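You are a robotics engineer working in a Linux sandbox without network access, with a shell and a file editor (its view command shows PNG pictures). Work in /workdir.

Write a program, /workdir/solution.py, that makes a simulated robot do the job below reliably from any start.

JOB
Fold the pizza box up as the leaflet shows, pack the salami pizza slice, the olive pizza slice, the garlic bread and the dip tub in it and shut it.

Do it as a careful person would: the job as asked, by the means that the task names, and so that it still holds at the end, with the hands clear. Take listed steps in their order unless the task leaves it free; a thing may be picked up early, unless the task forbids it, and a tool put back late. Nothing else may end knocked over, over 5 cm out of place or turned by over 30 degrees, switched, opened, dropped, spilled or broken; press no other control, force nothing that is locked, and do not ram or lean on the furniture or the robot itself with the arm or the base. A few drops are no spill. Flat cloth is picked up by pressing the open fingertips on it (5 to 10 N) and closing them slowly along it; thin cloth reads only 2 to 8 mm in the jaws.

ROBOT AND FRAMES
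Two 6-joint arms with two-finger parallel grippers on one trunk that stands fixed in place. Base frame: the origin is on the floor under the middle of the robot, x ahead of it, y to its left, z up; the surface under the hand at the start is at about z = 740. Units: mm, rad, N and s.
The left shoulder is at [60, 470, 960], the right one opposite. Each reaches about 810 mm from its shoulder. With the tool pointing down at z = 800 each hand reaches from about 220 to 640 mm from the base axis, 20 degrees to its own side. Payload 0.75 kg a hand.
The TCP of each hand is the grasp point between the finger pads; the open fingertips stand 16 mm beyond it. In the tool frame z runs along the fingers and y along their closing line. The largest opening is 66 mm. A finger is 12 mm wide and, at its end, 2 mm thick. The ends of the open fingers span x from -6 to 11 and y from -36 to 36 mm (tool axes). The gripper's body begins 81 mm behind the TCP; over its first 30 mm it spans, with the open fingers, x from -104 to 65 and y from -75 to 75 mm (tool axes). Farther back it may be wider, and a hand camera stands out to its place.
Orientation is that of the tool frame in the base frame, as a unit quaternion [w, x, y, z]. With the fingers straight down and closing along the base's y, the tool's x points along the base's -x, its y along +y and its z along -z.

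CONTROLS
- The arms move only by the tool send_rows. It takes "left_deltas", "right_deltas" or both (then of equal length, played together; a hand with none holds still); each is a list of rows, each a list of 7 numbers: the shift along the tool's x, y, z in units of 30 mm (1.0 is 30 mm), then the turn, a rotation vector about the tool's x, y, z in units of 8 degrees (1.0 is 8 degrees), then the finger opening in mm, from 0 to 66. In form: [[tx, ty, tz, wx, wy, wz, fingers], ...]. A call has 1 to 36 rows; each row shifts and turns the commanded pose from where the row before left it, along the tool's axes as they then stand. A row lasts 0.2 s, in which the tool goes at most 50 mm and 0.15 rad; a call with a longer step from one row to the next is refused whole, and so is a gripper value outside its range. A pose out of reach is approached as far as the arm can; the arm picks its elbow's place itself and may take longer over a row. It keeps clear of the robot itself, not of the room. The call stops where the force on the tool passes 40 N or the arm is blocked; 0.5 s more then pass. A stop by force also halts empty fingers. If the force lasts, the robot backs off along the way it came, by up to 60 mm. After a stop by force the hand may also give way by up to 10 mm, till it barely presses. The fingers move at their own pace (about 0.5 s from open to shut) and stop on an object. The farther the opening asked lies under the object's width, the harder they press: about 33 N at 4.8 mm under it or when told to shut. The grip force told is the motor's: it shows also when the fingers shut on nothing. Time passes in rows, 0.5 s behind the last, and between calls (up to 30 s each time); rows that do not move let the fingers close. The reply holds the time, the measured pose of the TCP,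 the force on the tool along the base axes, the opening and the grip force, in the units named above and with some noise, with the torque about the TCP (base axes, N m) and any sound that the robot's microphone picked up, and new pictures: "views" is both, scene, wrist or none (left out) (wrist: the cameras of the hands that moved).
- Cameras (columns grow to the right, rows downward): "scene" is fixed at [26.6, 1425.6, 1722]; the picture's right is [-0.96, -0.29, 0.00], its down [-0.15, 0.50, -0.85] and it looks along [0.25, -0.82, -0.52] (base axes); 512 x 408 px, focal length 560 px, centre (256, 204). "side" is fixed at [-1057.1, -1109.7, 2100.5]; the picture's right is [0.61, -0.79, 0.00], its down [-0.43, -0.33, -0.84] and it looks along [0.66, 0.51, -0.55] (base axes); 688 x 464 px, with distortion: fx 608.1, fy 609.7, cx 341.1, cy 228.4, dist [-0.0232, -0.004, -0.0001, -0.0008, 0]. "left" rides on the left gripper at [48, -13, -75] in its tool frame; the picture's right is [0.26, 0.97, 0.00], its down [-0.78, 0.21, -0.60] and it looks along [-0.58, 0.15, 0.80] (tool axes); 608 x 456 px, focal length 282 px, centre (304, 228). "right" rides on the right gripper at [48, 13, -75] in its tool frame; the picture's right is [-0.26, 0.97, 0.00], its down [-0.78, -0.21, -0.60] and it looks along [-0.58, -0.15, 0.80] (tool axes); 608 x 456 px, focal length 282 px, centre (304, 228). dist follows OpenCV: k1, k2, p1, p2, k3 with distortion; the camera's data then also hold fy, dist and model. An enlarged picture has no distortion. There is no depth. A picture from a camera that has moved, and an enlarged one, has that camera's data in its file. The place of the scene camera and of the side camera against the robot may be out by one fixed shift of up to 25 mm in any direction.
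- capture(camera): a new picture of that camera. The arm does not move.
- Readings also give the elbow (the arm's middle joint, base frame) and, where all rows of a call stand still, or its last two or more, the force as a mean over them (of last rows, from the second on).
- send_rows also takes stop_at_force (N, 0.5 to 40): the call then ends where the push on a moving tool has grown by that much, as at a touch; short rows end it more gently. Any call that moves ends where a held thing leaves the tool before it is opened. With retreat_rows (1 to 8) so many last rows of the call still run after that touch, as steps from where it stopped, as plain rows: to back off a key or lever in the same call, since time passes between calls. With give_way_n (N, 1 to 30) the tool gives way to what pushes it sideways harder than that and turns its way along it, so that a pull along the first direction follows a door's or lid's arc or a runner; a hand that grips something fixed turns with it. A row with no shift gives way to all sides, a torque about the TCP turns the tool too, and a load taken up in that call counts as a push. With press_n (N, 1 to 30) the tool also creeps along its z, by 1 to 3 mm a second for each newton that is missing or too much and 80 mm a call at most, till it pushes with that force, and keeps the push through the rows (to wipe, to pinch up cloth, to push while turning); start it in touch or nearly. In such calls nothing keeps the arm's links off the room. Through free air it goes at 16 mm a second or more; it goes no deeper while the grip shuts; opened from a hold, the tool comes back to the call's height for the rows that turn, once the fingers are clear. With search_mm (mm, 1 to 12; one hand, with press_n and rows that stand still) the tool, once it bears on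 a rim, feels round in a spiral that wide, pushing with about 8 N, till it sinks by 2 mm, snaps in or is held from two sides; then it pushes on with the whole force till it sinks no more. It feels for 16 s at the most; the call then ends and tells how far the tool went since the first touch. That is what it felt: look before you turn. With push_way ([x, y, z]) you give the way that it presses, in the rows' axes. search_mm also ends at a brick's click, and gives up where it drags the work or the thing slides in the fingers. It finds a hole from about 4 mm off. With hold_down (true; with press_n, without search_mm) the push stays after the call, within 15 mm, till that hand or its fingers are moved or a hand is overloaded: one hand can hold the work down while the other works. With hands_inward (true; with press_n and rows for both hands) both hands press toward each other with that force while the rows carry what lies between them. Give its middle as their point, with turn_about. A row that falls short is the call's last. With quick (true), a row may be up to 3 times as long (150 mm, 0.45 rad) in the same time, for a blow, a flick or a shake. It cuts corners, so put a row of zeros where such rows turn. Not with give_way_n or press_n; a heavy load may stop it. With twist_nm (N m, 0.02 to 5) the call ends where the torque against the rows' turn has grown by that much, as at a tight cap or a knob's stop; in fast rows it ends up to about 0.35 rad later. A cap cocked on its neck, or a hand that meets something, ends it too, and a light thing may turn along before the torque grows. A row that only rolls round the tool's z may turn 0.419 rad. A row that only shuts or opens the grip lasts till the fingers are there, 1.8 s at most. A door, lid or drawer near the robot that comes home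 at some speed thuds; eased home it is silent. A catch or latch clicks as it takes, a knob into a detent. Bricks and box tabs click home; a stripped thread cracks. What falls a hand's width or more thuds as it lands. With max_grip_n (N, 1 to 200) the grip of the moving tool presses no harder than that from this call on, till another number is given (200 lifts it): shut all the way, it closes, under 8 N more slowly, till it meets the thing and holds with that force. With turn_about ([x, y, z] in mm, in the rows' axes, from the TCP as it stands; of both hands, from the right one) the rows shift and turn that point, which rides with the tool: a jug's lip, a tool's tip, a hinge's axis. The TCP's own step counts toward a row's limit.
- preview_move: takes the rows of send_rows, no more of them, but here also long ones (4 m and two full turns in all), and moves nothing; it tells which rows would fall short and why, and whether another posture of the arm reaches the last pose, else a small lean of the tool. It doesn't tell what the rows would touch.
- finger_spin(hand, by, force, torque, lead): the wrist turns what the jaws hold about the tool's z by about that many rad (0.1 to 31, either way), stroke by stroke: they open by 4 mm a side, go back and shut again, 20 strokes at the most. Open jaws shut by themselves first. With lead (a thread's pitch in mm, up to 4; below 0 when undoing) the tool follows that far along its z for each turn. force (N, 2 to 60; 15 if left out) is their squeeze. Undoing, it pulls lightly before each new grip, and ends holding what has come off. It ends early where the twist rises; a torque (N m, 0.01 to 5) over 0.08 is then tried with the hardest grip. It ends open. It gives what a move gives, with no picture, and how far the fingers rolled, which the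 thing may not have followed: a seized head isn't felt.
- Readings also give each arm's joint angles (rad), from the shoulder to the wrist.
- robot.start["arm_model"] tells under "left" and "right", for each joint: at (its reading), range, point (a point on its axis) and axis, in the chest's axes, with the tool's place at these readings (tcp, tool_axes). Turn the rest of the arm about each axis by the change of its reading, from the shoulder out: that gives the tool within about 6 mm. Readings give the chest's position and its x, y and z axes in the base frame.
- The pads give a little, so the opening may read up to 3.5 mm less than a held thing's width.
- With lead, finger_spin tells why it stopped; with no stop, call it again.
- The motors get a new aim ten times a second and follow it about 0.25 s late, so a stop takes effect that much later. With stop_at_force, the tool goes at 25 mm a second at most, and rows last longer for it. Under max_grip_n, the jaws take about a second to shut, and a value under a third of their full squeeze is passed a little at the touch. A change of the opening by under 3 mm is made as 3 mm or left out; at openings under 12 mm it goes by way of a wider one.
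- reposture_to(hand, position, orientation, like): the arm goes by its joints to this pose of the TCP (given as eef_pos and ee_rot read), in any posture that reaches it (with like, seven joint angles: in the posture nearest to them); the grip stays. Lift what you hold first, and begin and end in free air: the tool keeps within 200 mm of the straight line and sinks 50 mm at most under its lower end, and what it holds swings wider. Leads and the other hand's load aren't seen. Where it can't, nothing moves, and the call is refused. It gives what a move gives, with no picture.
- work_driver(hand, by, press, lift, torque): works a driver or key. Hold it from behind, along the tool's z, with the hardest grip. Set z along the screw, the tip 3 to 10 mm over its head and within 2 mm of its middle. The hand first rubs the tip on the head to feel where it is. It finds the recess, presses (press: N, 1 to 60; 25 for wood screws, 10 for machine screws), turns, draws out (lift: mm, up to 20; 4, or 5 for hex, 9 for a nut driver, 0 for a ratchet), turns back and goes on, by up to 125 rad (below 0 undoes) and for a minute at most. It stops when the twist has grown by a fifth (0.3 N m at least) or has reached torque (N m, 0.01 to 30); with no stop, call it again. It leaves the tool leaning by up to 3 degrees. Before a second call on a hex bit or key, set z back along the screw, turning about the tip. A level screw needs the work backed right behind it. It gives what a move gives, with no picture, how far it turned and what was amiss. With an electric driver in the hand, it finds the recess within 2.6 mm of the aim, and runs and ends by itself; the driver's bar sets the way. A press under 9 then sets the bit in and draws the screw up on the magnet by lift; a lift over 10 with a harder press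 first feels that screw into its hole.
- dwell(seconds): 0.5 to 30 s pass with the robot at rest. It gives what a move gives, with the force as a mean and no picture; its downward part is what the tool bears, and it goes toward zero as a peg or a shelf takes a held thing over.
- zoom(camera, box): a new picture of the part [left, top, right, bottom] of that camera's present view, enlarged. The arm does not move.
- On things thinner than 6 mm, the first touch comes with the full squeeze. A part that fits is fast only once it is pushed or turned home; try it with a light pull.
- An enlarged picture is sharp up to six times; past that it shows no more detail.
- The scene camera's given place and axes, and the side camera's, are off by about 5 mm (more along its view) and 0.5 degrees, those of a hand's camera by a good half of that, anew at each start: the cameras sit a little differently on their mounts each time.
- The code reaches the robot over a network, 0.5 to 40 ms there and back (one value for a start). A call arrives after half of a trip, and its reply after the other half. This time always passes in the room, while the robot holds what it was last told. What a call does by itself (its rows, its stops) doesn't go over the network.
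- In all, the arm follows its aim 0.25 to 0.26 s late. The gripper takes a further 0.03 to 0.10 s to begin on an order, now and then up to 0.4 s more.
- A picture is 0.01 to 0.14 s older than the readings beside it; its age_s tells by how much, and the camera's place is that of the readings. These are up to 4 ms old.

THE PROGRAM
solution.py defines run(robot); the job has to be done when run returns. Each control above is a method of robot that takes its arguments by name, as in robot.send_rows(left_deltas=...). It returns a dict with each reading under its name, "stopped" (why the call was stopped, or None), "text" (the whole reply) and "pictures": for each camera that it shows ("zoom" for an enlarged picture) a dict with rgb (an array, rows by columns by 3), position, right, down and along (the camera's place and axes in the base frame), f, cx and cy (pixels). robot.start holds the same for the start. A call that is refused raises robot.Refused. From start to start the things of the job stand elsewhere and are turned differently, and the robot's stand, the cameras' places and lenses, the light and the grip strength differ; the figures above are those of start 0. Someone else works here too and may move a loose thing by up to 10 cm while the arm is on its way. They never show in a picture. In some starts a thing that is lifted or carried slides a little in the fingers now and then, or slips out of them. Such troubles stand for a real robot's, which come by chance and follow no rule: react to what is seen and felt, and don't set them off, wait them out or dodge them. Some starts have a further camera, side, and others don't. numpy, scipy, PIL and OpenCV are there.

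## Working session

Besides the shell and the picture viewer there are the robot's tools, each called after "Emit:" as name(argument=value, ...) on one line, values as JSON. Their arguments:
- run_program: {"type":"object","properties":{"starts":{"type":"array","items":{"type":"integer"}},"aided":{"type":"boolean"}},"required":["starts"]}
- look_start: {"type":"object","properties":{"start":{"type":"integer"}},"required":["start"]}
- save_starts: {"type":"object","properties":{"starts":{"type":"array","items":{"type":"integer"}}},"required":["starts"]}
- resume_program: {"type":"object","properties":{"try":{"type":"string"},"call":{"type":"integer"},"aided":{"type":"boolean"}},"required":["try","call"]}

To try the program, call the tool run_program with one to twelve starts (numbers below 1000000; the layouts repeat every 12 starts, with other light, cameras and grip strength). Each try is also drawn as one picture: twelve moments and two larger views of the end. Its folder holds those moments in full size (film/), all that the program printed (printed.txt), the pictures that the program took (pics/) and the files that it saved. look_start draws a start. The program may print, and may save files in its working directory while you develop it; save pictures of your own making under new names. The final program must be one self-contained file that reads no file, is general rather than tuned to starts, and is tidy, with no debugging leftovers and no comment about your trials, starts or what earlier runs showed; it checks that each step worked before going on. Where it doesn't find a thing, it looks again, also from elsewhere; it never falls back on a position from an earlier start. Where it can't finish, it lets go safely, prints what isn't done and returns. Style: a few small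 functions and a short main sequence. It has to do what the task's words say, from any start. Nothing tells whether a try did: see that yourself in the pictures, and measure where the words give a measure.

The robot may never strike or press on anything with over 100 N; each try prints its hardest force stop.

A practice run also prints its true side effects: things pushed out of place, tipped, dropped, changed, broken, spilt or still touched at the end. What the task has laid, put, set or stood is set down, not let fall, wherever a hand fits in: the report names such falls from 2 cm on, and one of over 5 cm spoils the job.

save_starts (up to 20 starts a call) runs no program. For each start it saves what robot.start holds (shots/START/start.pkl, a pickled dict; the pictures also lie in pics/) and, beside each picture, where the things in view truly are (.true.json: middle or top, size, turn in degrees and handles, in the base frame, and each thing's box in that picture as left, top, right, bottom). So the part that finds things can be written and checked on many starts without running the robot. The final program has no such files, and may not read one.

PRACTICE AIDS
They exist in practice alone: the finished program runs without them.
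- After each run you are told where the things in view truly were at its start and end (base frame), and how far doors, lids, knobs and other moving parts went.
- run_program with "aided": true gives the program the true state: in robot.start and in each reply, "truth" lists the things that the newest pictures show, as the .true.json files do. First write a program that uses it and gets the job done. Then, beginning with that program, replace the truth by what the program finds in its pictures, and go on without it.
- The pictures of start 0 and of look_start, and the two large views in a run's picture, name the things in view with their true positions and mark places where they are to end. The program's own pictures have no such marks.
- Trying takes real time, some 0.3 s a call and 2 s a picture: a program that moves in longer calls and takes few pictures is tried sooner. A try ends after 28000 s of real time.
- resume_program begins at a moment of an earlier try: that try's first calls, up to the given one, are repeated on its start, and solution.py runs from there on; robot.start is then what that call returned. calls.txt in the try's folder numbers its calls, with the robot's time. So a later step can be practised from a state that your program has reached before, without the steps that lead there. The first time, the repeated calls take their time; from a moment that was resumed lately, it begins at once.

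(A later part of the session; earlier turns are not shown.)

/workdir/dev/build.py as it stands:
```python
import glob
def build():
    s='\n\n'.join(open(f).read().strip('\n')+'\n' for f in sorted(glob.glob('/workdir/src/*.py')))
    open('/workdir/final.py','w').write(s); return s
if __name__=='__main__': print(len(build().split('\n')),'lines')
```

```bash
cd /workdir; cat src/c_vision.py src/e_look.py src/h_steps.py
```

```text
# ---------------------------------------------------------------- seeing the box

Fit = namedtuple('Fit', 'box angles hits misses weight')


def camera_frame(picture):
    axes = np.c_[picture['right'], picture['down'], picture['along']]
    return frame(Rotation.from_matrix(axes).as_matrix(), picture['position'])


class View:
    """A hand camera's picture.

    `tone` sorts it into brown (1), bare table (-1) and anything else (0); in `kind` only the card is left as brown.
    """

    def __init__(self, picture, camera):
        self.camera, self.f = camera, picture['f']
        self.centre = np.array([picture['cx'], picture['cy']]) - .5
        rgb = cv2.GaussianBlur(picture['rgb'].astype('f4'), (0, 0), .7) + 6
        rows, columns = np.indices(rgb.shape[:2])
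        rays = np.dstack([columns - self.centre[0], rows - self.centre[1], np.full(rows.shape, self.f)])
        x, y, _ = np.moveaxis(self.on_plane(rays, TABLE), 2, 0)
        work = rgb[(x > TABLE_EDGE) & (x < 720) & (abs(y + 100) < 550)]
        self.rgb = rgb / np.median(work[work[:, 2] >= .85 * np.percentile(work[:, 2], 96)], 0)
        warmth, bright = np.log(self.rgb[..., 0] / self.rgb[..., 2]), self.rgb.max(2)
        self.tone = np.float32((warmth > .24) & (bright > .24)) - ((warmth < .19) & (bright > .45))
        self.kind = self.tone * (y < BOARD_EDGE)

    def project(self, points):
        """Pixels of points that are given in the camera's frame."""
        return self.centre + self.f * points[..., :2] / np.maximum(points[..., 2:], 1)

    def on_plane(self, rays, height):
        """Where rays that are given in the camera's frame meet a level plane, in the robot's frame."""
        rays = rays @ self.camera[:3, :3].T
        return self.camera[:3, 3] + rays * (height - self.camera[2, 3]) / np.minimum(rays[..., 2:], -1e-6)

    def sample(self, image, pixels):
        x, y = np.float32(pixels[..., 0]), np.float32(pixels[..., 1])
        return cv2.remap(image, x, y, cv2.INTER_LINEAR)


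def meets_card(frames, eye, targets):
    """Which rays from the eye through the targets meet a panel."""
    hit = np.zeros(len(targets), bool)
    for k, back in enumerate(inv(frames)):
        start, rays = apply(back, eye), (targets - eye) @ back[:3, :3].T
        for face in (0, CARD):
            t = (face - start[2]) / (rays[:, 2] + 1e-9)
            x, y = np.clip((start[:2] + t[:, None] * rays[:, :2]) * 2 + 800.5, 0, 1599).astype(int).T
            hit |= (t > 0) & (SHEET[y, x] >> k & 1 > 0)
    return hit


def silhouette(view, box, angles):
    """Points of the box's outline as the camera would see it, the outward way at each, and their panels."""
    frames = np.array(list(panel_frames(angles).values()))
    eye = inv(box) @ view.camera
    points = np.einsum('nij,nj->ni', frames[RIM_PANELS, :3, :3], RIM_POINTS) + frames[RIM_PANELS, :3, 3]
    along = np.einsum('nij,nj->ni', frames[RIM_PANELS, :3, :3], RIM_DIRECTIONS)
    rays = points - eye[:3, 3]
    across = unit(np.cross(rays, along))
    pixel = across * norm(rays, axis=1, keepdims=True) / view.f
    hit = {k: meets_card(frames, eye[:3, 3], points + k * pixel) for k in (-5, -1, 1, 5)}
    side = np.int8(hit[-1] & hit[-5] & ~hit[1] & ~hit[5]) - np.int8(hit[1] & hit[5] & ~hit[-1] & ~hit[-5])
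    keep = (side != 0) & (rays @ eye[:3, 2] > 40)
    return points[keep], (across * side[:, None])[keep], RIM_PANELS[keep]


def search(view, box, angles, reach, swing, step):
    """The score and pose of the best place for the box within `reach` mm and `swing` degrees of the guess."""
    points, outward, _ = silhouette(view, box, angles)
    if len(points) < 20:
        return -np.inf, box
    steps = np.arange(-(reach // step), reach // step + 1) * step
    shifts = np.array([(x, y, 0) for x in steps for y in steps])
    to_camera, best = inv(view.camera) @ box, []
    for yaw in np.linspace(-swing, swing, int(swing * 3 / step) * 2 + 1):
        kinds = []
        for side in (-1, 1):
            seen = apply(to_camera @ turn(Z, yaw), points[::2] + side * step * outward[::2])
            kinds.append(view.sample(view.kind, view.project(seen + (shifts @ to_camera[:3, :3].T)[:, None])))
        scores = np.minimum(kinds[0], -kinds[1]).sum(1) - .02 * norm(shifts, axis=1)
        best.append((scores.max(), box @ shift(*shifts[scores.argmax()]) @ turn(Z, yaw)))
    return max(best, key=lambda found: found[0])


def find_edges(view, pixels, normals, reach):
    """How far along each normal the card gives way to the table (nan: nowhere), and whether that place is in view."""
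    offsets = np.arange(-reach - 3, reach + 4)
    lines = pixels[:, None] + normals[:, None] * offsets[:, None]
    kind, blue = view.sample(view.kind, lines), view.sample(view.rgb[..., 2], lines)
    rise = (blue[:, 4:-2] - blue[:, 2:-4]) / (blue[:, 6:] + .05)
    rise *= (kind[:, :-6] > .3) & (kind[:, 6:] < -.3)
    k = np.clip((rise * np.exp(-(offsets[3:-3] / reach) ** 2)).argmax(1), 1, 2 * reach - 1)
    before, top, after = (rise[np.arange(len(k)), k + i] for i in (-1, 0, 1))
    found = k - reach + np.clip(.5 * (before - after) / np.minimum(before - 2 * top + after, -1e-6), -.5, .5)
    return np.where(top > .06, found, np.nan), (abs(kind[:, [reach - 2, reach + 8]]) > .5).all(1)


def crease_levers(angles, points, gradients, panels):
    """How each measured edge moves for a degree at each crease."""
    columns = []
    for T, (_, point, axis, _) in zip(panel_frames(angles).values(), PANELS.values()):
        columns.append(np.cross(points - apply(T, (*point, CARD / 2)), gradients) @ (T[:3, :3] @ axis))
    return np.radians(np.transpose(columns)) * MOVED_BY[panels]


def refine(view, box, angles, spread, reaches):
    """Fits the box's pose and creases to the edges in the picture; `spread` tells how far each may be off."""
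    change, prior = np.zeros(len(spread)), np.diag(1 / np.square(spread))
    fit = Fit(box, angles, 0, 0, None)
    for reach in reaches:
        points, outward, panels = silhouette(view, fit.box, fit.angles)
        if len(points) < 20:
            return Fit(box, angles, 0, 0, None)
        to_camera = inv(view.camera) @ fit.box
        seen = apply(to_camera, points)
        planes = outward @ to_camera[:3, :3].T
        off, visible = find_edges(view, view.project(seen), unit(planes[:, :2]), reach)
        gradients = outward * (view.f / seen[:, 2] / norm(planes[:, :2], axis=1))[:, None]
        rows = np.c_[gradients, np.radians(np.cross(points, gradients)),
                     crease_levers(fit.angles, points, gradients, panels)][np.isfinite(off)]
        errors, step, scale = off[np.isfinite(off)], np.zeros(len(spread)), max(reach / 4, 1)
        for wide in (3, 1.5, 1):
            weights = .25 / (scale * (1 + ((errors - rows @ step) / (wide * scale)) ** 2)) ** 2
            weight = rows.T @ (rows * weights[:, None])
            step = np.linalg.solve(weight + prior, rows.T @ (weights * errors) - prior @ change)
        change += step
        hit = abs(off) < 2.5
        visible &= view.on_plane(seen, TABLE)[:, 0] > TABLE_EDGE
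        fit = Fit(fit.box @ nudge(step[:6]), dict(zip(PANELS, change[6:] + list(angles.values()))),
                  hit.sum(), (visible & ~hit).sum(), weight[:6, :6])
    return fit


def overlap(view, box, angles):
    """By how many pixels the card outweighs the table within the box's outline."""
    covered = np.zeros(view.kind.shape, np.uint8)
    for k, T in enumerate(panel_frames(angles).values()):
        pixels = view.project(apply(inv(view.camera) @ box @ T, RIM_POINTS[RIM_PANELS == k]))
        for face in (pixels[::2], pixels[1::2]):
            cv2.fillPoly(covered, [np.int32(np.clip(face, -3e3, 3e3) * 16)], 1, shift=4)
    return view.kind[covered > 0].sum()


def locate(view, box, options, reach=40, swing=8, sure=True):
    """The box near the guess, with its creases near one of the `options`, or None if the picture doesn't show it.

    With `sure` the camera's pose is trusted, so that the box is known to lie flat at the table's height.
    """
    step = 10 if sure else 20
    spread = [15, 15, *((1.2, .25, .25) if sure else (20, 4, 4)), 5]
    for name, (parent, *_) in PANELS.items():
        loose = 4 if name.endswith(' ear') and options[0][parent] > 70 else 1.5 if options[0][name] else .1
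        spread.append(20 if np.ptp([o[name] for o in options]) else loose)
    found = sorted(((*search(view, box, o, reach, swing, step), o) for o in options), key=lambda f: -f[0])
    starts = [(B, o) for _, B, o in found[:4]] + [(box, o) for *_, o in found[:2]]
    reaches = (24, 16, 10, 6, 4, 4) if sure else (40, 32, 24, 16, 10, 6, 4, 4)
    fits = [refine(view, B, o, spread, reaches) for B, o in starts]
    fits = [fit for fit in fits if fit.hits >= 40 and fit.misses < .35 * fit.hits]
    return max(fits, key=lambda fit: overlap(view, fit.box, fit.angles), default=None)


# ---------------------------------------------------------------- knowing where the box and the hands are

ERROR_SPREAD = np.array([1, .4, .4, 2, 2, 3, 4, 4, 3, .2, .2, .2, .4, .4, .4, .3, .3, .3])
ANY_ANGLE = (0, 15, 30, 45, 60, 75, 90, 105)


def camera_place(view, mount):
    """Where the camera sits on the hand, from the sharp corners of the two open fingertips in its picture."""
    rays, corners = [], [(7, OPEN / 2, 16), (7, -OPEN / 2, 16)]
    for corner in corners:
        edges = corner + np.array([(0, 0, 0), (-10, 0, 0), (3, 4 * np.sign(corner[1]), -10)])
        tip, *beside = view.project(apply(inv(mount), edges))
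        window = tip + np.stack(np.meshgrid(*[np.arange(-28, 28, .25)] * 2), -1)
        red = view.sample(view.rgb[..., 0], window)
        _, patches = cv2.connectedComponents(np.uint8(red < np.percentile(red, (5, 80)) @ (.55, .45)))
        finger = window[patches == np.bincount(patches[patches > 0]).argmax()]
        pixel = finger[(finger @ unit(tip - beside).sum(0)).argmax()]
        rays.append(mount[:3, :3] @ unit([*(pixel - view.centre), view.f]))
    across = [np.eye(3) - np.outer(ray, ray) for ray in rays]
    return np.linalg.solve(sum(across), sum(A @ corner for A, corner in zip(across, corners)))


def calibrate(arm, sightings):
    """Finds the errors of the arm's readings, and the box's place, that best explain several sightings of it."""
    data, guess = [], arm.box.pose
    for joints, view, fit in sightings:
        seen = inv(view.camera) @ fit.box
        wobble = np.array([six(inv(seen) @ nudge(d) @ seen) for d in np.diag([.4, .4, .4, .1, .1, .1])])
        data.append((joints, seen, np.linalg.cholesky(inv(inv(fit.weight + np.eye(6) / 100) + wobble.T @ wobble))))

    def misfit(x):
        arm.errors, arm.box.pose = x[:18] * ERROR_SPREAD, guess @ shift(*x[18:20]) @ turn(Z, x[20])
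        return np.concatenate([x[:18]] + [six(inv(arm.camera(q) @ seen) @ arm.box.pose) @ W for q, seen, W in data])

    misfit(least_squares(misfit, np.r_[arm.errors / ERROR_SPREAD, 0, 0, 0], loss='soft_l1', f_scale=3).x)
    arm.target = arm.pose(arm.aimed)


def laid_flat(pose):
    return on_table(*pose[:2, 3], np.degrees(np.arctan2(pose[1, 0], pose[0, 0])))


def visit(arm, x, y, height, heading, lean=(0, 0)):
    """Takes the open hand to a place over the table, in the robot's frame, with its camera facing `heading`."""
    pose = tool((x, y, TABLE + height), (*lean, -1), np.array([-sin(heading), cos(heading), 0]))
    arm.rise(min(height, 110))
    arm.travel(inv(arm.box.pose) @ pose, OPEN)


def survey(arm, views, enough, reach=80, swing=10):
    """Visits places to look at the flat blank from, till `enough` of them have shown it."""
    sightings, places = [], []
    for place in views:
        visit(arm, *place)
        view = arm.look()
        fit = locate(view, arm.box.pose, [arm.box.angles], reach, swing, sure=False)
        if fit:
            places.append(camera_place(view, arm.mount))
            sightings.append((arm.joints, view, fit))
            arm.box.pose, arm.mount[:3, 3] = laid_flat(fit.box), np.median(places, 0)
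            calibrate(arm, sightings)
        if len(sightings) == enough:
            return
    if len(sightings) < enough / 2:
        raise NotDone('the blank was not found')


def sight(arm, options=({},), reach=40, swing=8):
    """Looks for the box near where it was, notes its pose and the creases that were in doubt, and tells if it could."""
    box = arm.box
    fit = locate(arm.look(), laid_flat(box.pose), [box.angles | option for option in options], reach, swing)
    if fit:
        box.pose = fit.box
        box.angles |= {crease: fit.angles[crease] for crease in options[0]}
    return fit is not None


def find_box(arm, options=({},)):
    """Looks for the box from high up, from one place after another."""
    x, y = arm.box.pose[:2, 3]
    views = {'right': [(x - 90, y - 60, 260, 0), (x - 40, y - 160, 240, 50), (x - 90, y - 20, 200, -50)],
             'left': [(x - 30, max(y + 200, 40), 220, -90), (x - 80, max(y + 160, 40), 260, -40)]}
    for view in views[arm.name]:
        visit(arm, *view)
        if sight(arm, options, 130, 30):
            return
    raise NotDone('the box was lost from sight')


def hover(arm, pose, options=({},), reach=40, swing=8):
    """Takes the hand to a pose over the box and makes sure of the box from there, if need be from higher up."""
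    for again in (False, True, True):
        arm.rise(min(apply(pose, TIP)[2], 80))
        arm.travel(pose, OPEN)
        if not sight(arm, options, reach, swing):
            if again:
                return
            find_box(arm, options)
        if norm(apply(arm.aim, TIP) - apply(pose, TIP)) < 30:
            return
    arm.travel(pose)
# ---------------------------------------------------------------- the job

def park(arm):
    visit(arm, 370, 330 if arm.name == 'left' else -440, 260, 0)


def lay_out(left, right):
    survey(right, [(290, y, 310, 0) for y in (-190, -60, -330)], 1, 260, 60)
    drag(right, 465, -170)
    survey(right, [(300, -130, 190, 0), (400, -110, 130, 80), (380, -380, 140, -80), (430, -230, 150, 10, (-.3, 0)),
                   (380, -150, 120, -70, (0, .5)), (330, -300, 150, 60, (.3, -.3))], 6)
    park(right)
    survey(left, [(330, 30, 220, -60), (340, 40, 130, -100), (370, 20, 130, -10, (0, -.6)),
                  (340, 0, 120, -90, (.2, -.6)), (300, -10, 170, -10)], 5)
    park(left)


def fold_sides(left, right):
    fold(right, FAR_SIDE, 85, lambda: drag(right, 465, -170))
    fold(right, NEAR_SIDE, 85, lambda: carry(right, 406, -160, side=-1))


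def fold_ears(left, right):
    for u, place, x in ((1, (398, -160), -50), (-1, (362, -180), 30)):
        carry(right, *place)
        pin(left, x, -190, (0, .9, -1), X, 12)
        for v in (1, -1):
            turn_ear(right, u, v)
        left.rise(120)
    park(left)


def fold_front(left, right):
    fold(right, WALL_TOP, 24, lambda: carry(right, 365, -178))
    carry(right, 385, -75)
    pin(right, 0, 0, (0, -.8, -1), -Y, 14)
    rolled = roll_over(left)
    park(right)
    if not (rolled and click_home(left)):
        raise NotDone('the tabs of the front wall did not click in')
    left.box.angles |= {'front': 89.5, 'wall top': 80, 'inner wall': 100, 'near front ear': 90, 'far front ear': 90,
                        'near side': 89, 'far side': 89}
    park(left)


def fold_lid(left, right):
    fold(right, NEAR_WING, 84, lambda: carry(right, 402, 10))
    fold(right, FAR_WING, 84, lambda: carry(right, 400, 10))
    fold(right, LID_FLAP, 80, lambda: carry(right, 395, -5), most=162)
    carry(right, 385, 25)
    right.travel(leaning(LID_FLAP, -40, 130, 0))
    pin(left, -20, 10, (0, .8, -1), X, 14)
    sweep(right, LID_FLAP)


def raise_back(left, right):
    lift_back(right)
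    park(left)
    carry(right, 345, 30)
    park(right)


def pack_food(left, right):
    lying, lookouts, waiting = {}, cycle(LOOKOUTS), list(FOODS)
    hover(left, tool((0, -130, 170), -Z, -X))
    for _ in range(40):
        food = waiting[0]
        if food.name not in lying:
            visit(left, *next(lookouts))
            notice(left, lying, 470, 210, 290)
        elif not put_in(left, lying, food):
            del lying[food.name]
            waiting = waiting[1:] + [food]
        if is_packed(left.box, lying, food):
            waiting.remove(food)
            if not waiting:
                return
            hover(left, tool((0, -130, 170), -Z, -X))
    raise NotDone('this could not be laid in the box: ' + ', '.join(food.name for food in waiting))


def shut_lid(left, right):
    box, hold = left.box, tool((20, -98, 27), -Z, -Y)
    for _ in range(3):
        slope = box.angles['back'] + box.angles['lid'] - 6
        if slope < 110:
            hover(left, tool((0, -130, 170), -Z, -X))
            left.travel(shift(z=55) @ hold, 34)
            left.move(hold, within=2)
            left.grip(0)
        start = lid_pose(slope) @ shift(y=-25)
        right.rise(min(apply(start, TIP)[2] + 110, 290))
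        hover(right, tool((0, apply(start, TIP)[1], min(apply(start, TIP)[2] + 130, 290)), -Z, X))
        right.travel(shift(z=50) @ start, 0)
        right.move(start, within=3)
        if slope < 110:
            push_lid(right, slope, 120)
            left.grip(34)
            left.rise(70)
            left.move(shift(0, -130, 110) @ hold)
        if push_lid(right, max(slope, 120), 181):
            right.press([(right.aim, 0)] * 5, 8)
            right.wait(3)
        right.rise(230)
        park(left)
        right.wait(10)
        options = [{'back': min(.87 * slope, 90), 'lid': slope - min(.87 * slope, 90)} for slope in (60, 100, 130, 160, 180)]
        hover(right, tool((90, 40, 220), -Z, -Y), options)
        if box.angles['back'] + box.angles['lid'] > 175:
            park(right)
            return
    raise NotDone('the lid does not stay shut')


STEPS = [('laying the blank out', lay_out), ('folding the sides up', fold_sides), ('turning the ears in', fold_ears),
         ('rolling the front wall', fold_front), ('folding up the flaps of the lid', fold_lid),
         ('raising the back wall', raise_back), ('packing the food', pack_food), ('shutting the lid', shut_lid)]


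def run(robot):
    box = SimpleNamespace(pose=on_table(400, -130), angles=dict.fromkeys(PANELS, 0.))
    left, right = Arm(robot, 'left', box), Arm(robot, 'right', box)
    for k, (_, step) in enumerate(STEPS):
        try:
            step(left, right)
        except (NotDone, robot.Refused) as reason:
            for arm in (left, right):
                arm.start_afresh()
                arm.grip(min(arm.opening + 20, OPEN))
                arm.rise(150)
            print(f'Stopped because {reason}. Not done:', ', '.join(name for name, _ in STEPS[k:]))
            return
```

```bash
cd /workdir; cat src/f_fold.py; cat solution.py; cat dev/harness.py
```

```text
# ---------------------------------------------------------------- handling the card

Flap = namedtuple('Flap', 'crease edge width way seen_from')


def flap(crease, x, y, outward, width, way, seen_from=-25):
    """A flap, worked at the point (x, y) of its crease, with the tool's y pointing out (1) or in (-1).

    While it is low, its slope shows best from `seen_from` mm outside the crease.
    """
    return Flap(crease, shift(x, y, CARD) @ turn(Z, outward), width, way, seen_from)


FAR_SIDE = flap('far side', -96.5, 0, 180, 48.3, -1)
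NEAR_SIDE = flap('near side', 96.5, 0, 0, 48.3, 1)
FRONT = flap('front', 0, -101.7, -90, 47.9, 1)
WALL_TOP = flap('wall top', 0, -149.6, -90, 54.4, 1)
NEAR_WING = flap('near wing', 91.7, 225, 0, 40.7, 1, 60)
FAR_WING = flap('far wing', -91.7, 250, 180, 40.7, -1, 70)
LID_FLAP = flap('lid flap', 0, 343, 90, 40.5, -1)


def leaning(flap, x, z, tilt, gap=0):
    """The tool's pose with its inner fingertip at (x, z) from the crease, the fingers pointing out by `tilt`."""
    along = (sin(tilt), 0, -cos(tilt))
    return flap.edge @ tool((x, 0, z), along, flap.way * X, at=TIP - flap.way * gap / 2 * Y)


def bring(arm, poses, width):
    """Takes the shut hand along these poses, going on after a stop as long as it holds something this wide."""
    for _ in range(4):
        nearest = np.argmin([norm(pose[:3, 3] - arm.at[:3, 3]) for pose in poses])
        arrived = arm.glide(poses[nearest:], 0)
        if arrived or arm.opening < width - 1:
            break
    return arrived and arm.opening >= width - 1


def drag(arm, x, y):
    """Drags the flat blank under two fingertips till its far side lies at (x, y) and faces clear of the arm's line."""
    for _ in range(8):
        pose = arm.box.pose
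        askew = six(inv(on_table(0, 0, 172)) @ pose)[5]
        goal = pose @ turn(Z, -max(askew, 0))
        goal[:2, 3] += (x, y) - (goal @ FAR_SIDE.edge)[:2, 3]
        ways = {v: (apply(inv(pose) @ goal, v * Y) - v * Y) * (1, 1, 0) for v in (20, 300)}
        v = 20 if norm(ways[20]) > 30 else 300 if askew > 8 else None
        if v is None:
            return
        start = tool((0, v, CARD), -Z, X)
        arm.travel(shift(z=90) @ start, 40)
        arm.move(shift(z=12) @ start)
        arm.press([(start, 40)] * 4, 5)
        arm.press([(pose, 40) for pose in between(start, shift(*ways[v] * 1.15) @ start, 10)], 5)
        arm.box.pose = pose @ (shift(*ways[v]) if v == 20 else turn(Z, -np.degrees(ways[v][0] / v)))
        hover(arm, shift(z=150) @ start, reach=80, swing=16)
    raise NotDone('the blank could not be dragged into place')


def carry(arm, x, y, side=1):
    """Slides the box to (x, y) by its near (1) or far (-1) side, and turns it square to the robot."""
    goal, hold = on_table(x, y), tool((99 * side, 20, 26), -Z, X)
    for _ in range(3):
        off = six(inv(goal) @ arm.box.pose)
        if norm(off[:2]) < 15 and abs(off[5]) < 4:
            return
        hover(arm, shift(-25 * side, 0, 120) @ hold)
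        arm.move(shift(z=35) @ hold, 40)
        arm.move(hold, within=3)
        arm.grip(0, 20)
        if arm.opening > .8:
            arm.follow([(pose, 0) for pose in between(hold, inv(arm.box.pose) @ goal @ hold, 12, 3)])
            arm.box.pose = laid_flat(arm.pose(arm.joints) @ inv(hold))
        arm.grip(40)
        arm.rise()
    if norm((goal - arm.box.pose)[:2, 3]) > 30:
        raise NotDone('the box could not be slid into place')


def pin(arm, x, y, along, closing, force):
    """Holds the card down at (x, y) with the shut fingers till the hand is next moved."""
    hover(arm, tool((x, y, 110), along, closing))
    arm.move(tool((x, y, 12), along, closing), 0)
    for _ in range(3):
        if arm.press([(tool((x, y, CARD), along, closing), 0)] * 5, force, hold_down=True):
            return
    raise NotDone('the box could not be held down')


def level(arm, pose, tilt, down):
    """Rocks the pressing hand till one fingertip bears on the card and the other on the table; gives that tilt."""
    def outer_height():
        arm.press([(pose(tilt), OPEN)] * 2, 15, down)
        return apply(arm.at, TIP + np.sign(tilt_way) * OPEN / 2 * Y)[2]

    tilt_way = (pose(1)[:3, 2] - pose(0)[:3, 2]) @ pose(0)[:3, 1]
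    heights = [outer_height()]
    while tilt < 3 and heights[-1] < min(heights) + .4:
        tilt += .7
        heights.append(outer_height())
    while tilt > -8 and heights[-1] > min(heights) + .25:
        tilt -= .6
        heights.append(outer_height())
    return tilt


def wedge(arm, flap):
    """Raises a low flap: one fingertip pins the card behind the crease while the other lifts the flap's edge."""
    angle = arm.box.angles[flap.crease]
    flat, behind = angle < 6, OPEN - flap.width * cos(angle)
    tilt, x = (-6, -behind - 2) if flat else (0, -behind + 2)
    keep = min(6, OPEN - 9 - flap.width)
    shoulder = apply(inv(arm.box.pose @ flap.edge), arm.pivots[1])
    down = flap.edge[:3, :3] @ (.35 * min(unit(shoulder[:2])[0], 0), 0, -1)     # a pressing arm tends to stretch

    def pose(x, z, tilt):
        return leaning(flap, x, z + max(0, -OPEN * sin(tilt) - CARD), tilt, OPEN)

    def least_gap(tilt):
        """The opening that keeps the inner fingertip out of the crease."""
        lift = max(0, flap.width * sin(angle) - 6) + keep * sin(max(tilt, 0))
        return np.sqrt(flap.width ** 2 - lift ** 2) + keep * cos(tilt)

    arm.move(pose(5 - behind, 55, tilt), OPEN)
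    arm.move(pose(5 - behind, 7, tilt), within=1.5)
    arm.follow([(pose(5 - behind, z, tilt), OPEN) for z in (5, 3, 1.5)]
               + [(pose(u, 1, tilt), OPEN) for u in ramp(5 - behind, x, 3)])
    bears = all(arm.press([(pose(x, 1, tilt), OPEN)] * 2, force, down) for force in (4, 8, 12, 15))
    if bears and flat:
        tilt = level(arm, lambda t: pose(x, 1, t), tilt, down)
    if bears and arm.press([(pose(x, 1, tilt), least_gap(0))] * 3, 15, down, max_grip_n=9):
        tilts = np.r_[ramp(tilt, 10, 8), ramp(10, 22 if flat else 30, 8)]
        gaps = [max(least_gap(t), flat * (arm.opening - 3 - (k + 1) // 3 * 3)) for k, t in enumerate(tilts)]
        path = [(pose(x - min(10, 2 * k + 2), 1, t), gaps[k]) for k, t in enumerate(tilts)]
        way = flap.edge[:3, :3] @ (-.2, 0, -1)
        if all(arm.press(part, 15, way, max_grip_n=14 if flat else 9) for part in (path[:8], path[8:])):
            arm.wait(3)
    tilt = np.degrees(np.arcsin(arm.aim[:3, 2] @ flap.edge[:3, 0]))
    arm.follow([(pose(-behind - 12, 12, tilt), OPEN)] * 2, max_grip_n=200)
    arm.move(pose(-behind, 75, tilt / 2))


def overbend(arm, flap, most):
    """Pinches a steep flap near its edge and bends it far past upright, so that it springs back to upright."""
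    angle = arm.box.angles[flap.crease]
    low = max(7, flap.width * sin(angle) - 15)
    x = (flap.width * cos(angle) + low * cos(angle) / sin(angle)) / 2
    radius = flap.width * (1 - sin(angle)) + low
    lean = np.degrees(np.arctan((99 + radius) / 75)) - 4

    def pose(bend, radius=radius):
        return leaning(flap, x + radius * cos(bend), radius * sin(bend) - CARD / 2, min(bend - 90, lean))

    arm.move(pose(90, 70), 56)
    arm.move(pose(90, low), within=2)
    arm.follow([(pose(90, z), 0) for z in (low, low, *ramp(low, radius, 5))], max_grip_n=15)
    if arm.opening > .8:
        if arm.follow([(pose(bend), 0) for bend in (90, *ramp(90, most, 17))], max_grip_n=200):
            arm.wait(4)
        reached = 90 + np.degrees(np.arcsin(arm.aim[:3, 2] @ flap.edge[:3, 0]))
        arm.follow([(pose(bend), 0) for bend in ramp(reached, 90, 12)])
    arm.grip(36)
    arm.rise()


def fold(arm, flap, goal, put_back, most=156):
    """Works on a flap till it rests at `goal` degrees or more; `put_back` returns the box to where this is done."""
    def look():
        last = arm.box.angles[flap.crease]
        options = [{flap.crease: angle} for angle in ANY_ANGLE if angle > last - 25]
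        hover(arm, leaning(flap, flap.seen_from if last < 50 else -25, 100, 0), options)
        arm.box.angles[flap.crease] = min(arm.box.angles[flap.crease], 88)
        return arm.box.angles[flap.crease]

    put_back()
    place, overbent = arm.box.pose @ flap.edge, 0
    for _ in range(20):
        angle = look()
        if angle >= goal - 3 * max(overbent - 1, 0):
            return
        if norm((arm.box.pose @ flap.edge - place)[:2, 3]) > 30:
            put_back()
            hover(arm, leaning(flap, -25, 100, 0))
        if angle < 50:
            wedge(arm, flap)
        else:
            overbend(arm, flap, most)
            overbent += 1
    raise NotDone(f'the {flap.crease} does not stay up')


def turn_ear(arm, u, v):
    """Pinches the ear at the corner (u, v) of the box and rolls it far inward, so that it springs back to square."""
    ear = f"{'near' if u > 0 else 'far'} {'back' if v > 0 else 'front'} ear"

    def pose(bend, z=22):
        outward = np.array([u * cos(bend), v * sin(bend), 0])
        return tool((u * (96.5 - 38 * sin(bend)), v * (98.2 + 38 * cos(bend)), z), -Z, -v * outward)

    for _ in range(4):
        hover(arm, pose(0, 100), options=[{ear: angle} for angle in (-7, 25, 55)])
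        angle = arm.box.angles[ear]
        arm.move(shift(2 * u) @ pose(angle, 60), 30)
        arm.move(shift(2 * u) @ pose(angle), within=2)
        arm.grip(0)
        rolled = arm.opening > .8 and arm.follow([(pose(bend), 0) for bend in ramp(angle, 150, 22)])
        if rolled:
            arm.wait(4)
            rolled = arm.opening > .8
            arm.follow([(pose(bend), 0) for bend in ramp(150, 90, 9)])
        arm.grip(24)
        arm.rise()
        if rolled:
            arm.box.angles[ear] = 86
            return
    raise NotDone(f'the {ear} could not be turned in')


def roll_over(arm):
    """Gets a fingertip under the inner wall and pushes it up, over the ears and down into the box."""
    way = np.array([(112, 11, 35, 0), (93, 11, 35, 0), (84, 20, 35, 0), (72, 32, 35, 0), (59, 44, 35, 0),
                    (45, 56, 30, 25), (31, 64, 25, 50), (5, 70, 20, 50), (-12, 69, 18, 50), (-24, 65, 15, 50),
                    (-31, 56, 12, 50), (-33, 46, 10, 50), (-32, 38, 7, 42), (-29, 31, 5, 36), (-20, 21, 0, 24),
                    (-9, 16, 0, 12)], float)    # fingertip from the front crease, lean of the fingers, opening
    hover(arm, leaning(FRONT, 90, 110, -20))
    arm.move(leaning(FRONT, 115, 55, -35), 0)
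    arm.move(leaning(FRONT, 112, 11, -35), within=2)
    steps = np.concatenate([ramp(a, b, int(norm((b - a)[:2]) / 7) + 2) for a, b in zip(way, way[1:])])
    return arm.follow([(leaning(FRONT, x, z, -lean, gap), gap) for x, z, lean, gap in steps]) and arm.grip(0)


def click_home(arm):
    """Squeezes the doubled wall low down and rocks it till both tabs have clicked into the floor."""
    def pose(x, z, tilt=0):
        return leaning(FRONT, x, z, tilt)

    arm.clicks = 0
    for low in (5, 3, 7, 4):
        arm.follow([(pose(-11, 16), 26)] * 2 + [(pose(-11, z), 26) for z in ramp(16, low, 4)])
        arm.follow([(pose(-8, low + 1), 0)] * 3)
        for tilt in (-8, 4, -8, 4, -8, 4, 0):
            arm.follow([(p, 0) for p in between(arm.aim, pose(-5, low + 1, tilt), degrees=2.5)])
        if arm.clicks >= 2:
            break
    arm.grip(30)
    arm.rise()
    return arm.clicks >= 2


def sweep(arm, flap):
    """Wipes an upright flap over flat with one fingertip, so that it springs back to lean inward."""
    def pose(bend):
        return leaning(flap, 30 * cos(bend) + 3.5 * sin(bend), 30 * sin(bend) - 3.5 * cos(bend) - CARD / 2, 0)

    for _ in range(3):
        hover(arm, leaning(flap, -40, 100, 0), options=[{flap.crease: angle} for angle in (70, 85, 100)])
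        if arm.box.angles[flap.crease] > 96:
            return
        arm.move(shift(z=45) @ pose(60), 0)
        arm.move(pose(60), within=3)
        if arm.follow([(pose(bend), 0) for bend in ramp(60, 176, 19)]):
            arm.wait(4)
            arm.follow([(pose(bend), 0) for bend in ramp(176, 80, 8)])
        arm.rise()
    raise NotDone(f'the {flap.crease} does not lean inward')


def lift_back(arm):
    """Swings the back wall and the lid up by the near wing, and lets them sink back to rest."""
    def pose(bend, z=18):
        tilt = min(.55 * bend, 35)
        return tool(apply(turn(X, bend, (0, 101.7, CARD / 2)), (93.5, 250, z)), (0, sin(tilt), -cos(tilt)), X)

    for _ in range(3):
        hover(arm, shift(-25) @ pose(0, 100))
        arm.move(pose(0, 60), 30)
        arm.move(pose(0), within=3)
        arm.grip(0, 15)
        lifted = arm.opening > .8 and arm.follow([(pose(bend), 0) for bend in ramp(0, 91, 24)])
        if lifted:
            arm.wait(4)
            arm.follow([(pose(bend), 0) for bend in ramp(91, 50, 9)])
        arm.grip(30)
        arm.move(arm.aim @ shift(z=-60))
        arm.rise(200)
        hover(arm, tool((-30, 290, 220), -Z, X), options=[{'back': angle} for angle in (0, 15, 30, 45)])
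        if arm.box.angles['back'] > 15:
            return
    raise NotDone('the back wall could not be raised')


def lid_pose(slope):
    """The pose in which the shut fingers bear on the outside of the lid, near its end, when it has this slope."""
    back, tilt = min(.87 * slope, 91), np.interp(slope, (90, 180), (15, 40))
    lid = panel_frames(dict.fromkeys(PANELS, 0) | {'back': back, 'lid': slope - back})['lid']
    point = apply(lid, (0, 344.5, 0)) + (0, 2, -18) if slope < 90 else apply(lid, (0, 326.5, -2))
    return tool(point, (0, -sin(tilt), -cos(tilt)), -Y)


def push_lid(arm, start, end):
    return bring(arm, [lid_pose(slope) for slope in ramp(start, end, int((end - start) / 3) + 1)], 0)
import sys; sys.path.insert(0,'/workdir/dev')
from harness import *
import harness
from numpy.linalg import inv
def gf(a): return f"{a.opening:.1f}/{S.robot.last['left_grip_force']:.0f}"
def then(left,right):
    a=left; sh,tu,Z,X,Y,TIP=F.shift,F.turn,F.Z,F.X,F.Y,F.TIP
    left.box.pose=F.on_table(345,30); S.B=S.E['left']@left.box.pose; harness.boxframe=lambda r,B:B
    lying={}; F.visit(a,*F.LOOKOUTS[0]); F.notice(a,lying,470,210,290)
    def err(pose): return ','.join(f'{x:.1f}' for x in F.apply(a.at,TIP)-F.apply(pose,TIP))
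    for k,cfgs in ((1,[(-12,0,180,None),(-12,0,180,-1),(-24,0,180,None),(-24,0,180,0),(-36,0,180,None),(-24,0,180,3)]),):
        food=F.FOODS[k]; home=None
        for pitch,roll,line,dz in cfgs:
            grip=tu(Z,line)@tu(X,pitch)@tu(Y,roll)@F.tool((0,0,0),-Z,X,(0,0,10))
            grip=sh(z=-F.apply(grip,list(F.product((-6,6),(-26,26),TIP[2:])))[:,2].min())@grip
            a.rise(80)
            for h in (80,35):
                if food.name not in lying: return
                F.inspect(a,lying,food,sh(z=h)@inv(a.box.pose)@lying[food.name]@grip)
            pose=inv(a.box.pose)@lying[food.name]@grip
            if home is None: home=inv(a.box.pose)@lying[food.name]
            out('\n',pitch,roll,dz,end=' ')
            a.move(sh(z=22)@pose,within=1.5); out(err(sh(z=22)@pose),end=' ')
            if dz is None:
                a.glide(F.between(a.aim,sh(z=5)@pose,6),66); out(err(sh(z=5)@pose),end=' ')
                for p in (6,6): a.press([(a.aim,66)]*3,p); out('P',err(pose),end=' ')
                dz=F.apply(a.at,TIP)[2]-F.apply(pose,TIP)[2]+.5; a.move(sh(z=45)@pose)
            pose=sh(z=dz)@pose
            a.glide(F.between(a.aim,pose,6),66); out('G',err(pose),end=' ')
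            for _ in range(2): a.glide([pose],66); out(err(pose),end=' ')
            a.grip(0,4); out('|',gf(a),end=' ')
            for _ in range(5):
                a.wait(.5); out(gf(a),end=' ')
                if a.opening<43: break
            out(err(pose),end=' ')
            if a.opening>=43:
                a.glide(F.between(pose,sh(z=18)@pose,6),0); a.wait(3); a.look(); out('UP',gf(a),rel(food.name),end=' ')
                if a.opening>40:
                    a.move(sh(z=18+dz)@home@grip); a.move(sh(z=dz+1)@home@grip,within=2); lying[food.name]=a.box.pose@home
            a.grip(62)
def run(robot): go(robot,0,0,None,verbose=1,then=then)
"""dev: runs final.py's steps with logging against the truth, saves/restores state"""
import sys,pickle,time,types,traceback,numpy as np
sys.path.insert(0,'/workdir/dev')
from build import build
from exp import boxframe,Logged
from steps import NAMES
F=types.ModuleType('final'); sys.modules['final']=F
SRC=build(); exec(compile(SRC,'/workdir/final.py','exec'),F.__dict__)
np.set_printoptions(precision=1,suppress=True,linewidth=170)
REN={'top':'wall top','inner':'inner wall','flap':'lid flap'}
S=types.SimpleNamespace(B=None,ang={},E={},log=[],robot=None,things={},verbose=1,shots=0)
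def short(n): return ''.join(w[0] for w in n.split())+('' if ' ' in n else n[1:3])
def out(*a,end='\n'):
    print(*a,end=end)
def note(r):
    if r.get('truth'):
        S.B=boxframe(r,S.B)
        for t in r['truth']:
            if 'now' in t: n=NAMES[t['name'][10:]]; S.ang[REN.get(n,n)]=t['now']
            else: S.things[t['name']]=t
class Spy(Logged):
    def __getattr__(s,k):
        f=getattr(s._r,k)
        def g(**kw):
            r=f(**kw); s.n+=1; note(r)
            if k=='capture' and kw['camera'] in ('left','right'): S.shots+=1; S.pos=r['pictures'][kw['camera']]['position']
            if k=='capture' and S.verbose>5:
                from kin import reading
                h=kw['camera']; out('creep',F.six(F.inv(reading(s.last,h))@F.camera_frame(r['pictures'][h])@F.inv(F.inv(reading(s.start,h))@F.camera_frame(s.start['pictures'][h]))).round(2)*10,end=' ')
            if k!='capture': s.last=r
            odd=[l[:70] for l in r['text'].split('\n') if not l.startswith(('t:','left_','right_','chest','left joints','right joints','stops so far','picture','Picture')) and l.strip()]
            if odd and k!='capture' and S.verbose: out(f' >>{s.n}',odd[:2],end=' ')
            return r
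        return g
def wrap(name,after):
    f=getattr(F,name)
    def g(*a,**k):
        r=f(*a,**k); after(r,*a,**k); return r
    setattr(F,name,g)
def where(B): return f'({B[0,3]:.0f},{B[1,3]:.0f},{np.degrees(np.arctan2(B[1,0],B[0,0]))%360:.0f})'
def after_locate(r,view,box,options,*a,**k):
    if S.robot is None: return
    S.fit=r; S.log.append(dict(call=S.robot.n,shot=S.shots-1,pos=S.pos,camera=view.camera,guess=box,options=options,a=a,k=k,fit=r,B=S.B,ang=dict(S.ang)))
    if r is None: out(f' NOFIT@{S.robot.n}',end=' ')
def after_survey(r,arm,*a,**k):
    if S.B is not None: S.E[arm.name]=S.B@F.inv(arm.box.pose)
    if S.verbose>1: out(arm.name,'cal',arm.errors,arm.mount[:3,3],where(arm.box.pose),S.B is not None and where(S.B))
def after_sight(r,arm,options=({},),*a,**k):
    if not r: return
    txt=' '.join(f'{short(c)}={arm.box.angles[c]:.0f}'+(f'/{S.ang.get(c,0):.0f}' if S.B is not None else '') for c in options[0])
    if S.B is not None and arm.name in S.E:
        p=F.apply(arm.at,F.TIP)*(1,1,0); e=F.apply(F.inv(S.B)@S.E[arm.name]@arm.box.pose,p)-p
        if S.verbose>1 or np.abs(e).max()>4: txt+=' e'+','.join(f'{x:.0f}' for x in e)
    if S.verbose>1 or S.fit.misses>.15*S.fit.hits: txt+=f' h{S.fit.hits}-{S.fit.misses}'
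    if txt and S.verbose: out(f'[{txt.strip()}]',end=' ')
wrap('locate',after_locate); wrap('survey',after_survey); wrap('sight',after_sight)
def watch(name):
    f=getattr(F,name)
    def g(arm,flap,*a,**k):
        S.flap=flap; S.first=True
        if S.verbose>1: out('\n'+name[:2],end=' ')
        try: return f(arm,flap,*a,**k)
        finally: S.flap=None
    setattr(F,name,g)
S.flap=None; watch('wedge'); watch('overbend')
def spy_follow(arm,path,**k):
    ok=follow0(arm,path,**k); fl=S.flap
    if fl and S.verbose>1 and S.B is not None and ('max_grip_n' in k and ('press_n' in k or path[-1][1]==0) or S.verbose>2 and 'press_n' in k):
        T=F.inv(fl.edge)@F.inv(S.B)@S.E[arm.name]@arm.pose(arm.joints); p=F.apply(T,F.TIP-fl.way*arm.opening/2*F.Y); o=F.apply(T,F.TIP+fl.way*arm.opening/2*F.Y)
        out(f"<{S.ang[fl.crease]:.0f} g{arm.opening:.0f}/{S.robot.last[arm.name+'_grip_force']:.0f} t{np.degrees(np.arcsin(T[0,2])):.1f} {p[0]:.0f},{p[2]:.1f} o{o[2]:.1f}>",end='')
    return ok
follow0=F.Arm.follow; F.Arm.follow=spy_follow
def state(): return ' '.join(f'{short(n)}={v:.0f}' for n,v in S.ang.items() if abs(v)>2)
def tell(name,names=None):
    def after(r,*a,**k):
        if S.verbose: out(f"\n{name}@{S.robot.n}",'' if r is None else r,where(S.B) if S.B is not None else '',' '.join(f'{S.ang.get(n,0):.0f}' for n in names or ()),end=' ')
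    wrap(name,after)
FR=['front','wall top','inner wall','near side','far side','near front ear','far front ear']
tell('roll_over',FR); tell('click_home',FR); tell('turn_ear',[n for n in F.PANELS if 'ear' in n.split()]); tell('lift_back',['back','lid'])
def rel(name):
    t=S.things.get(name)
    if not t or S.B is None: return ''
    p=F.apply(F.inv(S.B),t['centre']); return f"({p[0]:.0f},{p[1]:.0f},{t['centre'][2]-740-t['size'][2]/2:.0f} y{(t['yaw']-np.degrees(np.arctan2(S.B[1,0],S.B[0,0]))+180)%360-180:.0f} t{t['tilt']})"
def after_plan(r,arm,lying,food):
    S.food=food.name
    if r is None: out('NOPLAN',food.name[:3],end=' '); return
    st,g,e=r; S.plan=f"l{np.degrees(np.arctan2(g[1,1],g[0,1])):.0f} p{np.degrees(np.arcsin(g[2,0])):.0f} r{np.degrees(np.arcsin(g[2,1])):.0f} to({e[0,3]:.0f},{e[1,3]:.0f} y{F.six(e)[5]:.0f})"
wrap('plan',after_plan)
wrap('take',lambda r,arm,pose,w: out(f"\n{S.food[:3]}@{S.robot.n} {S.plan} {r} g{arm.opening:.0f}/{S.robot.last['left_grip_force']:.0f}",end=' '))
wrap('bring',lambda r,arm,poses,w: (w and r) or out(f"bring {r} g{arm.opening:.0f}",rel(S.food) if w else f"{S.ang.get('back',0):.0f}+{S.ang.get('lid',0):.0f} {where(S.B) if S.B is not None else ''}",end=' '))
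S.spots={}
wrap('spot',lambda r,view,food,*a: S.spots.__setitem__(food.name,(F.spot.score,0 if r is None else (r[2,3]-740)/100)))
def after_inspect(r,arm,lying,food,pose):
    p=lying.get(food.name); q=None if p is None else F.inv(arm.box.pose)@p
    out("[%.0f%+.0f"%tuple(100*np.array(S.spots[food.name])),'none' if p is None else f'{q[0,3]:.0f},{q[1,3]:.0f}',rel(food.name)*bool(not r or abs(q[:2,3]).max()<100 or S.verbose>1)+']',end=' ')
wrap('inspect',after_inspect)
S.food=''
def save(tag,left,right):
    for a in (left,right): a.robot=None
    pickle.dump((left,right,S.B,S.ang,S.E,S.things,S.robot.n),open(f'{tag}.pkl','wb'))
    for a in (left,right): a.robot=S.robot
    out(f'\n== {tag} @{S.robot.n}',where(S.B) if S.B is not None else where(left.box.pose),' '.join(f'{short(n)}={v:.0f}' for n,v in S.ang.items() if abs(v)>2))
def begin(robot,state=None,verbose=1):
    S.verbose=verbose; open('final_used.py','w').write(SRC)
    if state:
        left,right,S.B,S.ang,S.E,S.things,n=pickle.load(open('/workdir/runs/'+state,'rb')); S.robot=left.robot=right.robot=Spy(robot,n)
    else:
        S.robot=Spy(robot); box=F.SimpleNamespace(pose=F.on_table(400,-130),angles=dict.fromkeys(F.PANELS,0.))
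        left,right=F.Arm(S.robot,'left',box),F.Arm(S.robot,'right',box)
    note(robot.start); return left,right
def go(robot,first=0,last=99,state=None,verbose=1,then=None):
    left,right=begin(robot,state,verbose); t=time.time()
    try:
        for k,(name,step) in list(enumerate(F.STEPS))[first:last+1]:
            step(left,right); save(f's{k}',left,right)
        if then: then(left,right)
    except F.NotDone as e: out('\nNOT DONE:',e); save('fail',left,right)
    except Exception: out(traceback.format_exc()[-700:])
    finally:
        pickle.dump(S.log,open('log.pkl','wb')); out(f'{time.time()-t:.0f}s')
```

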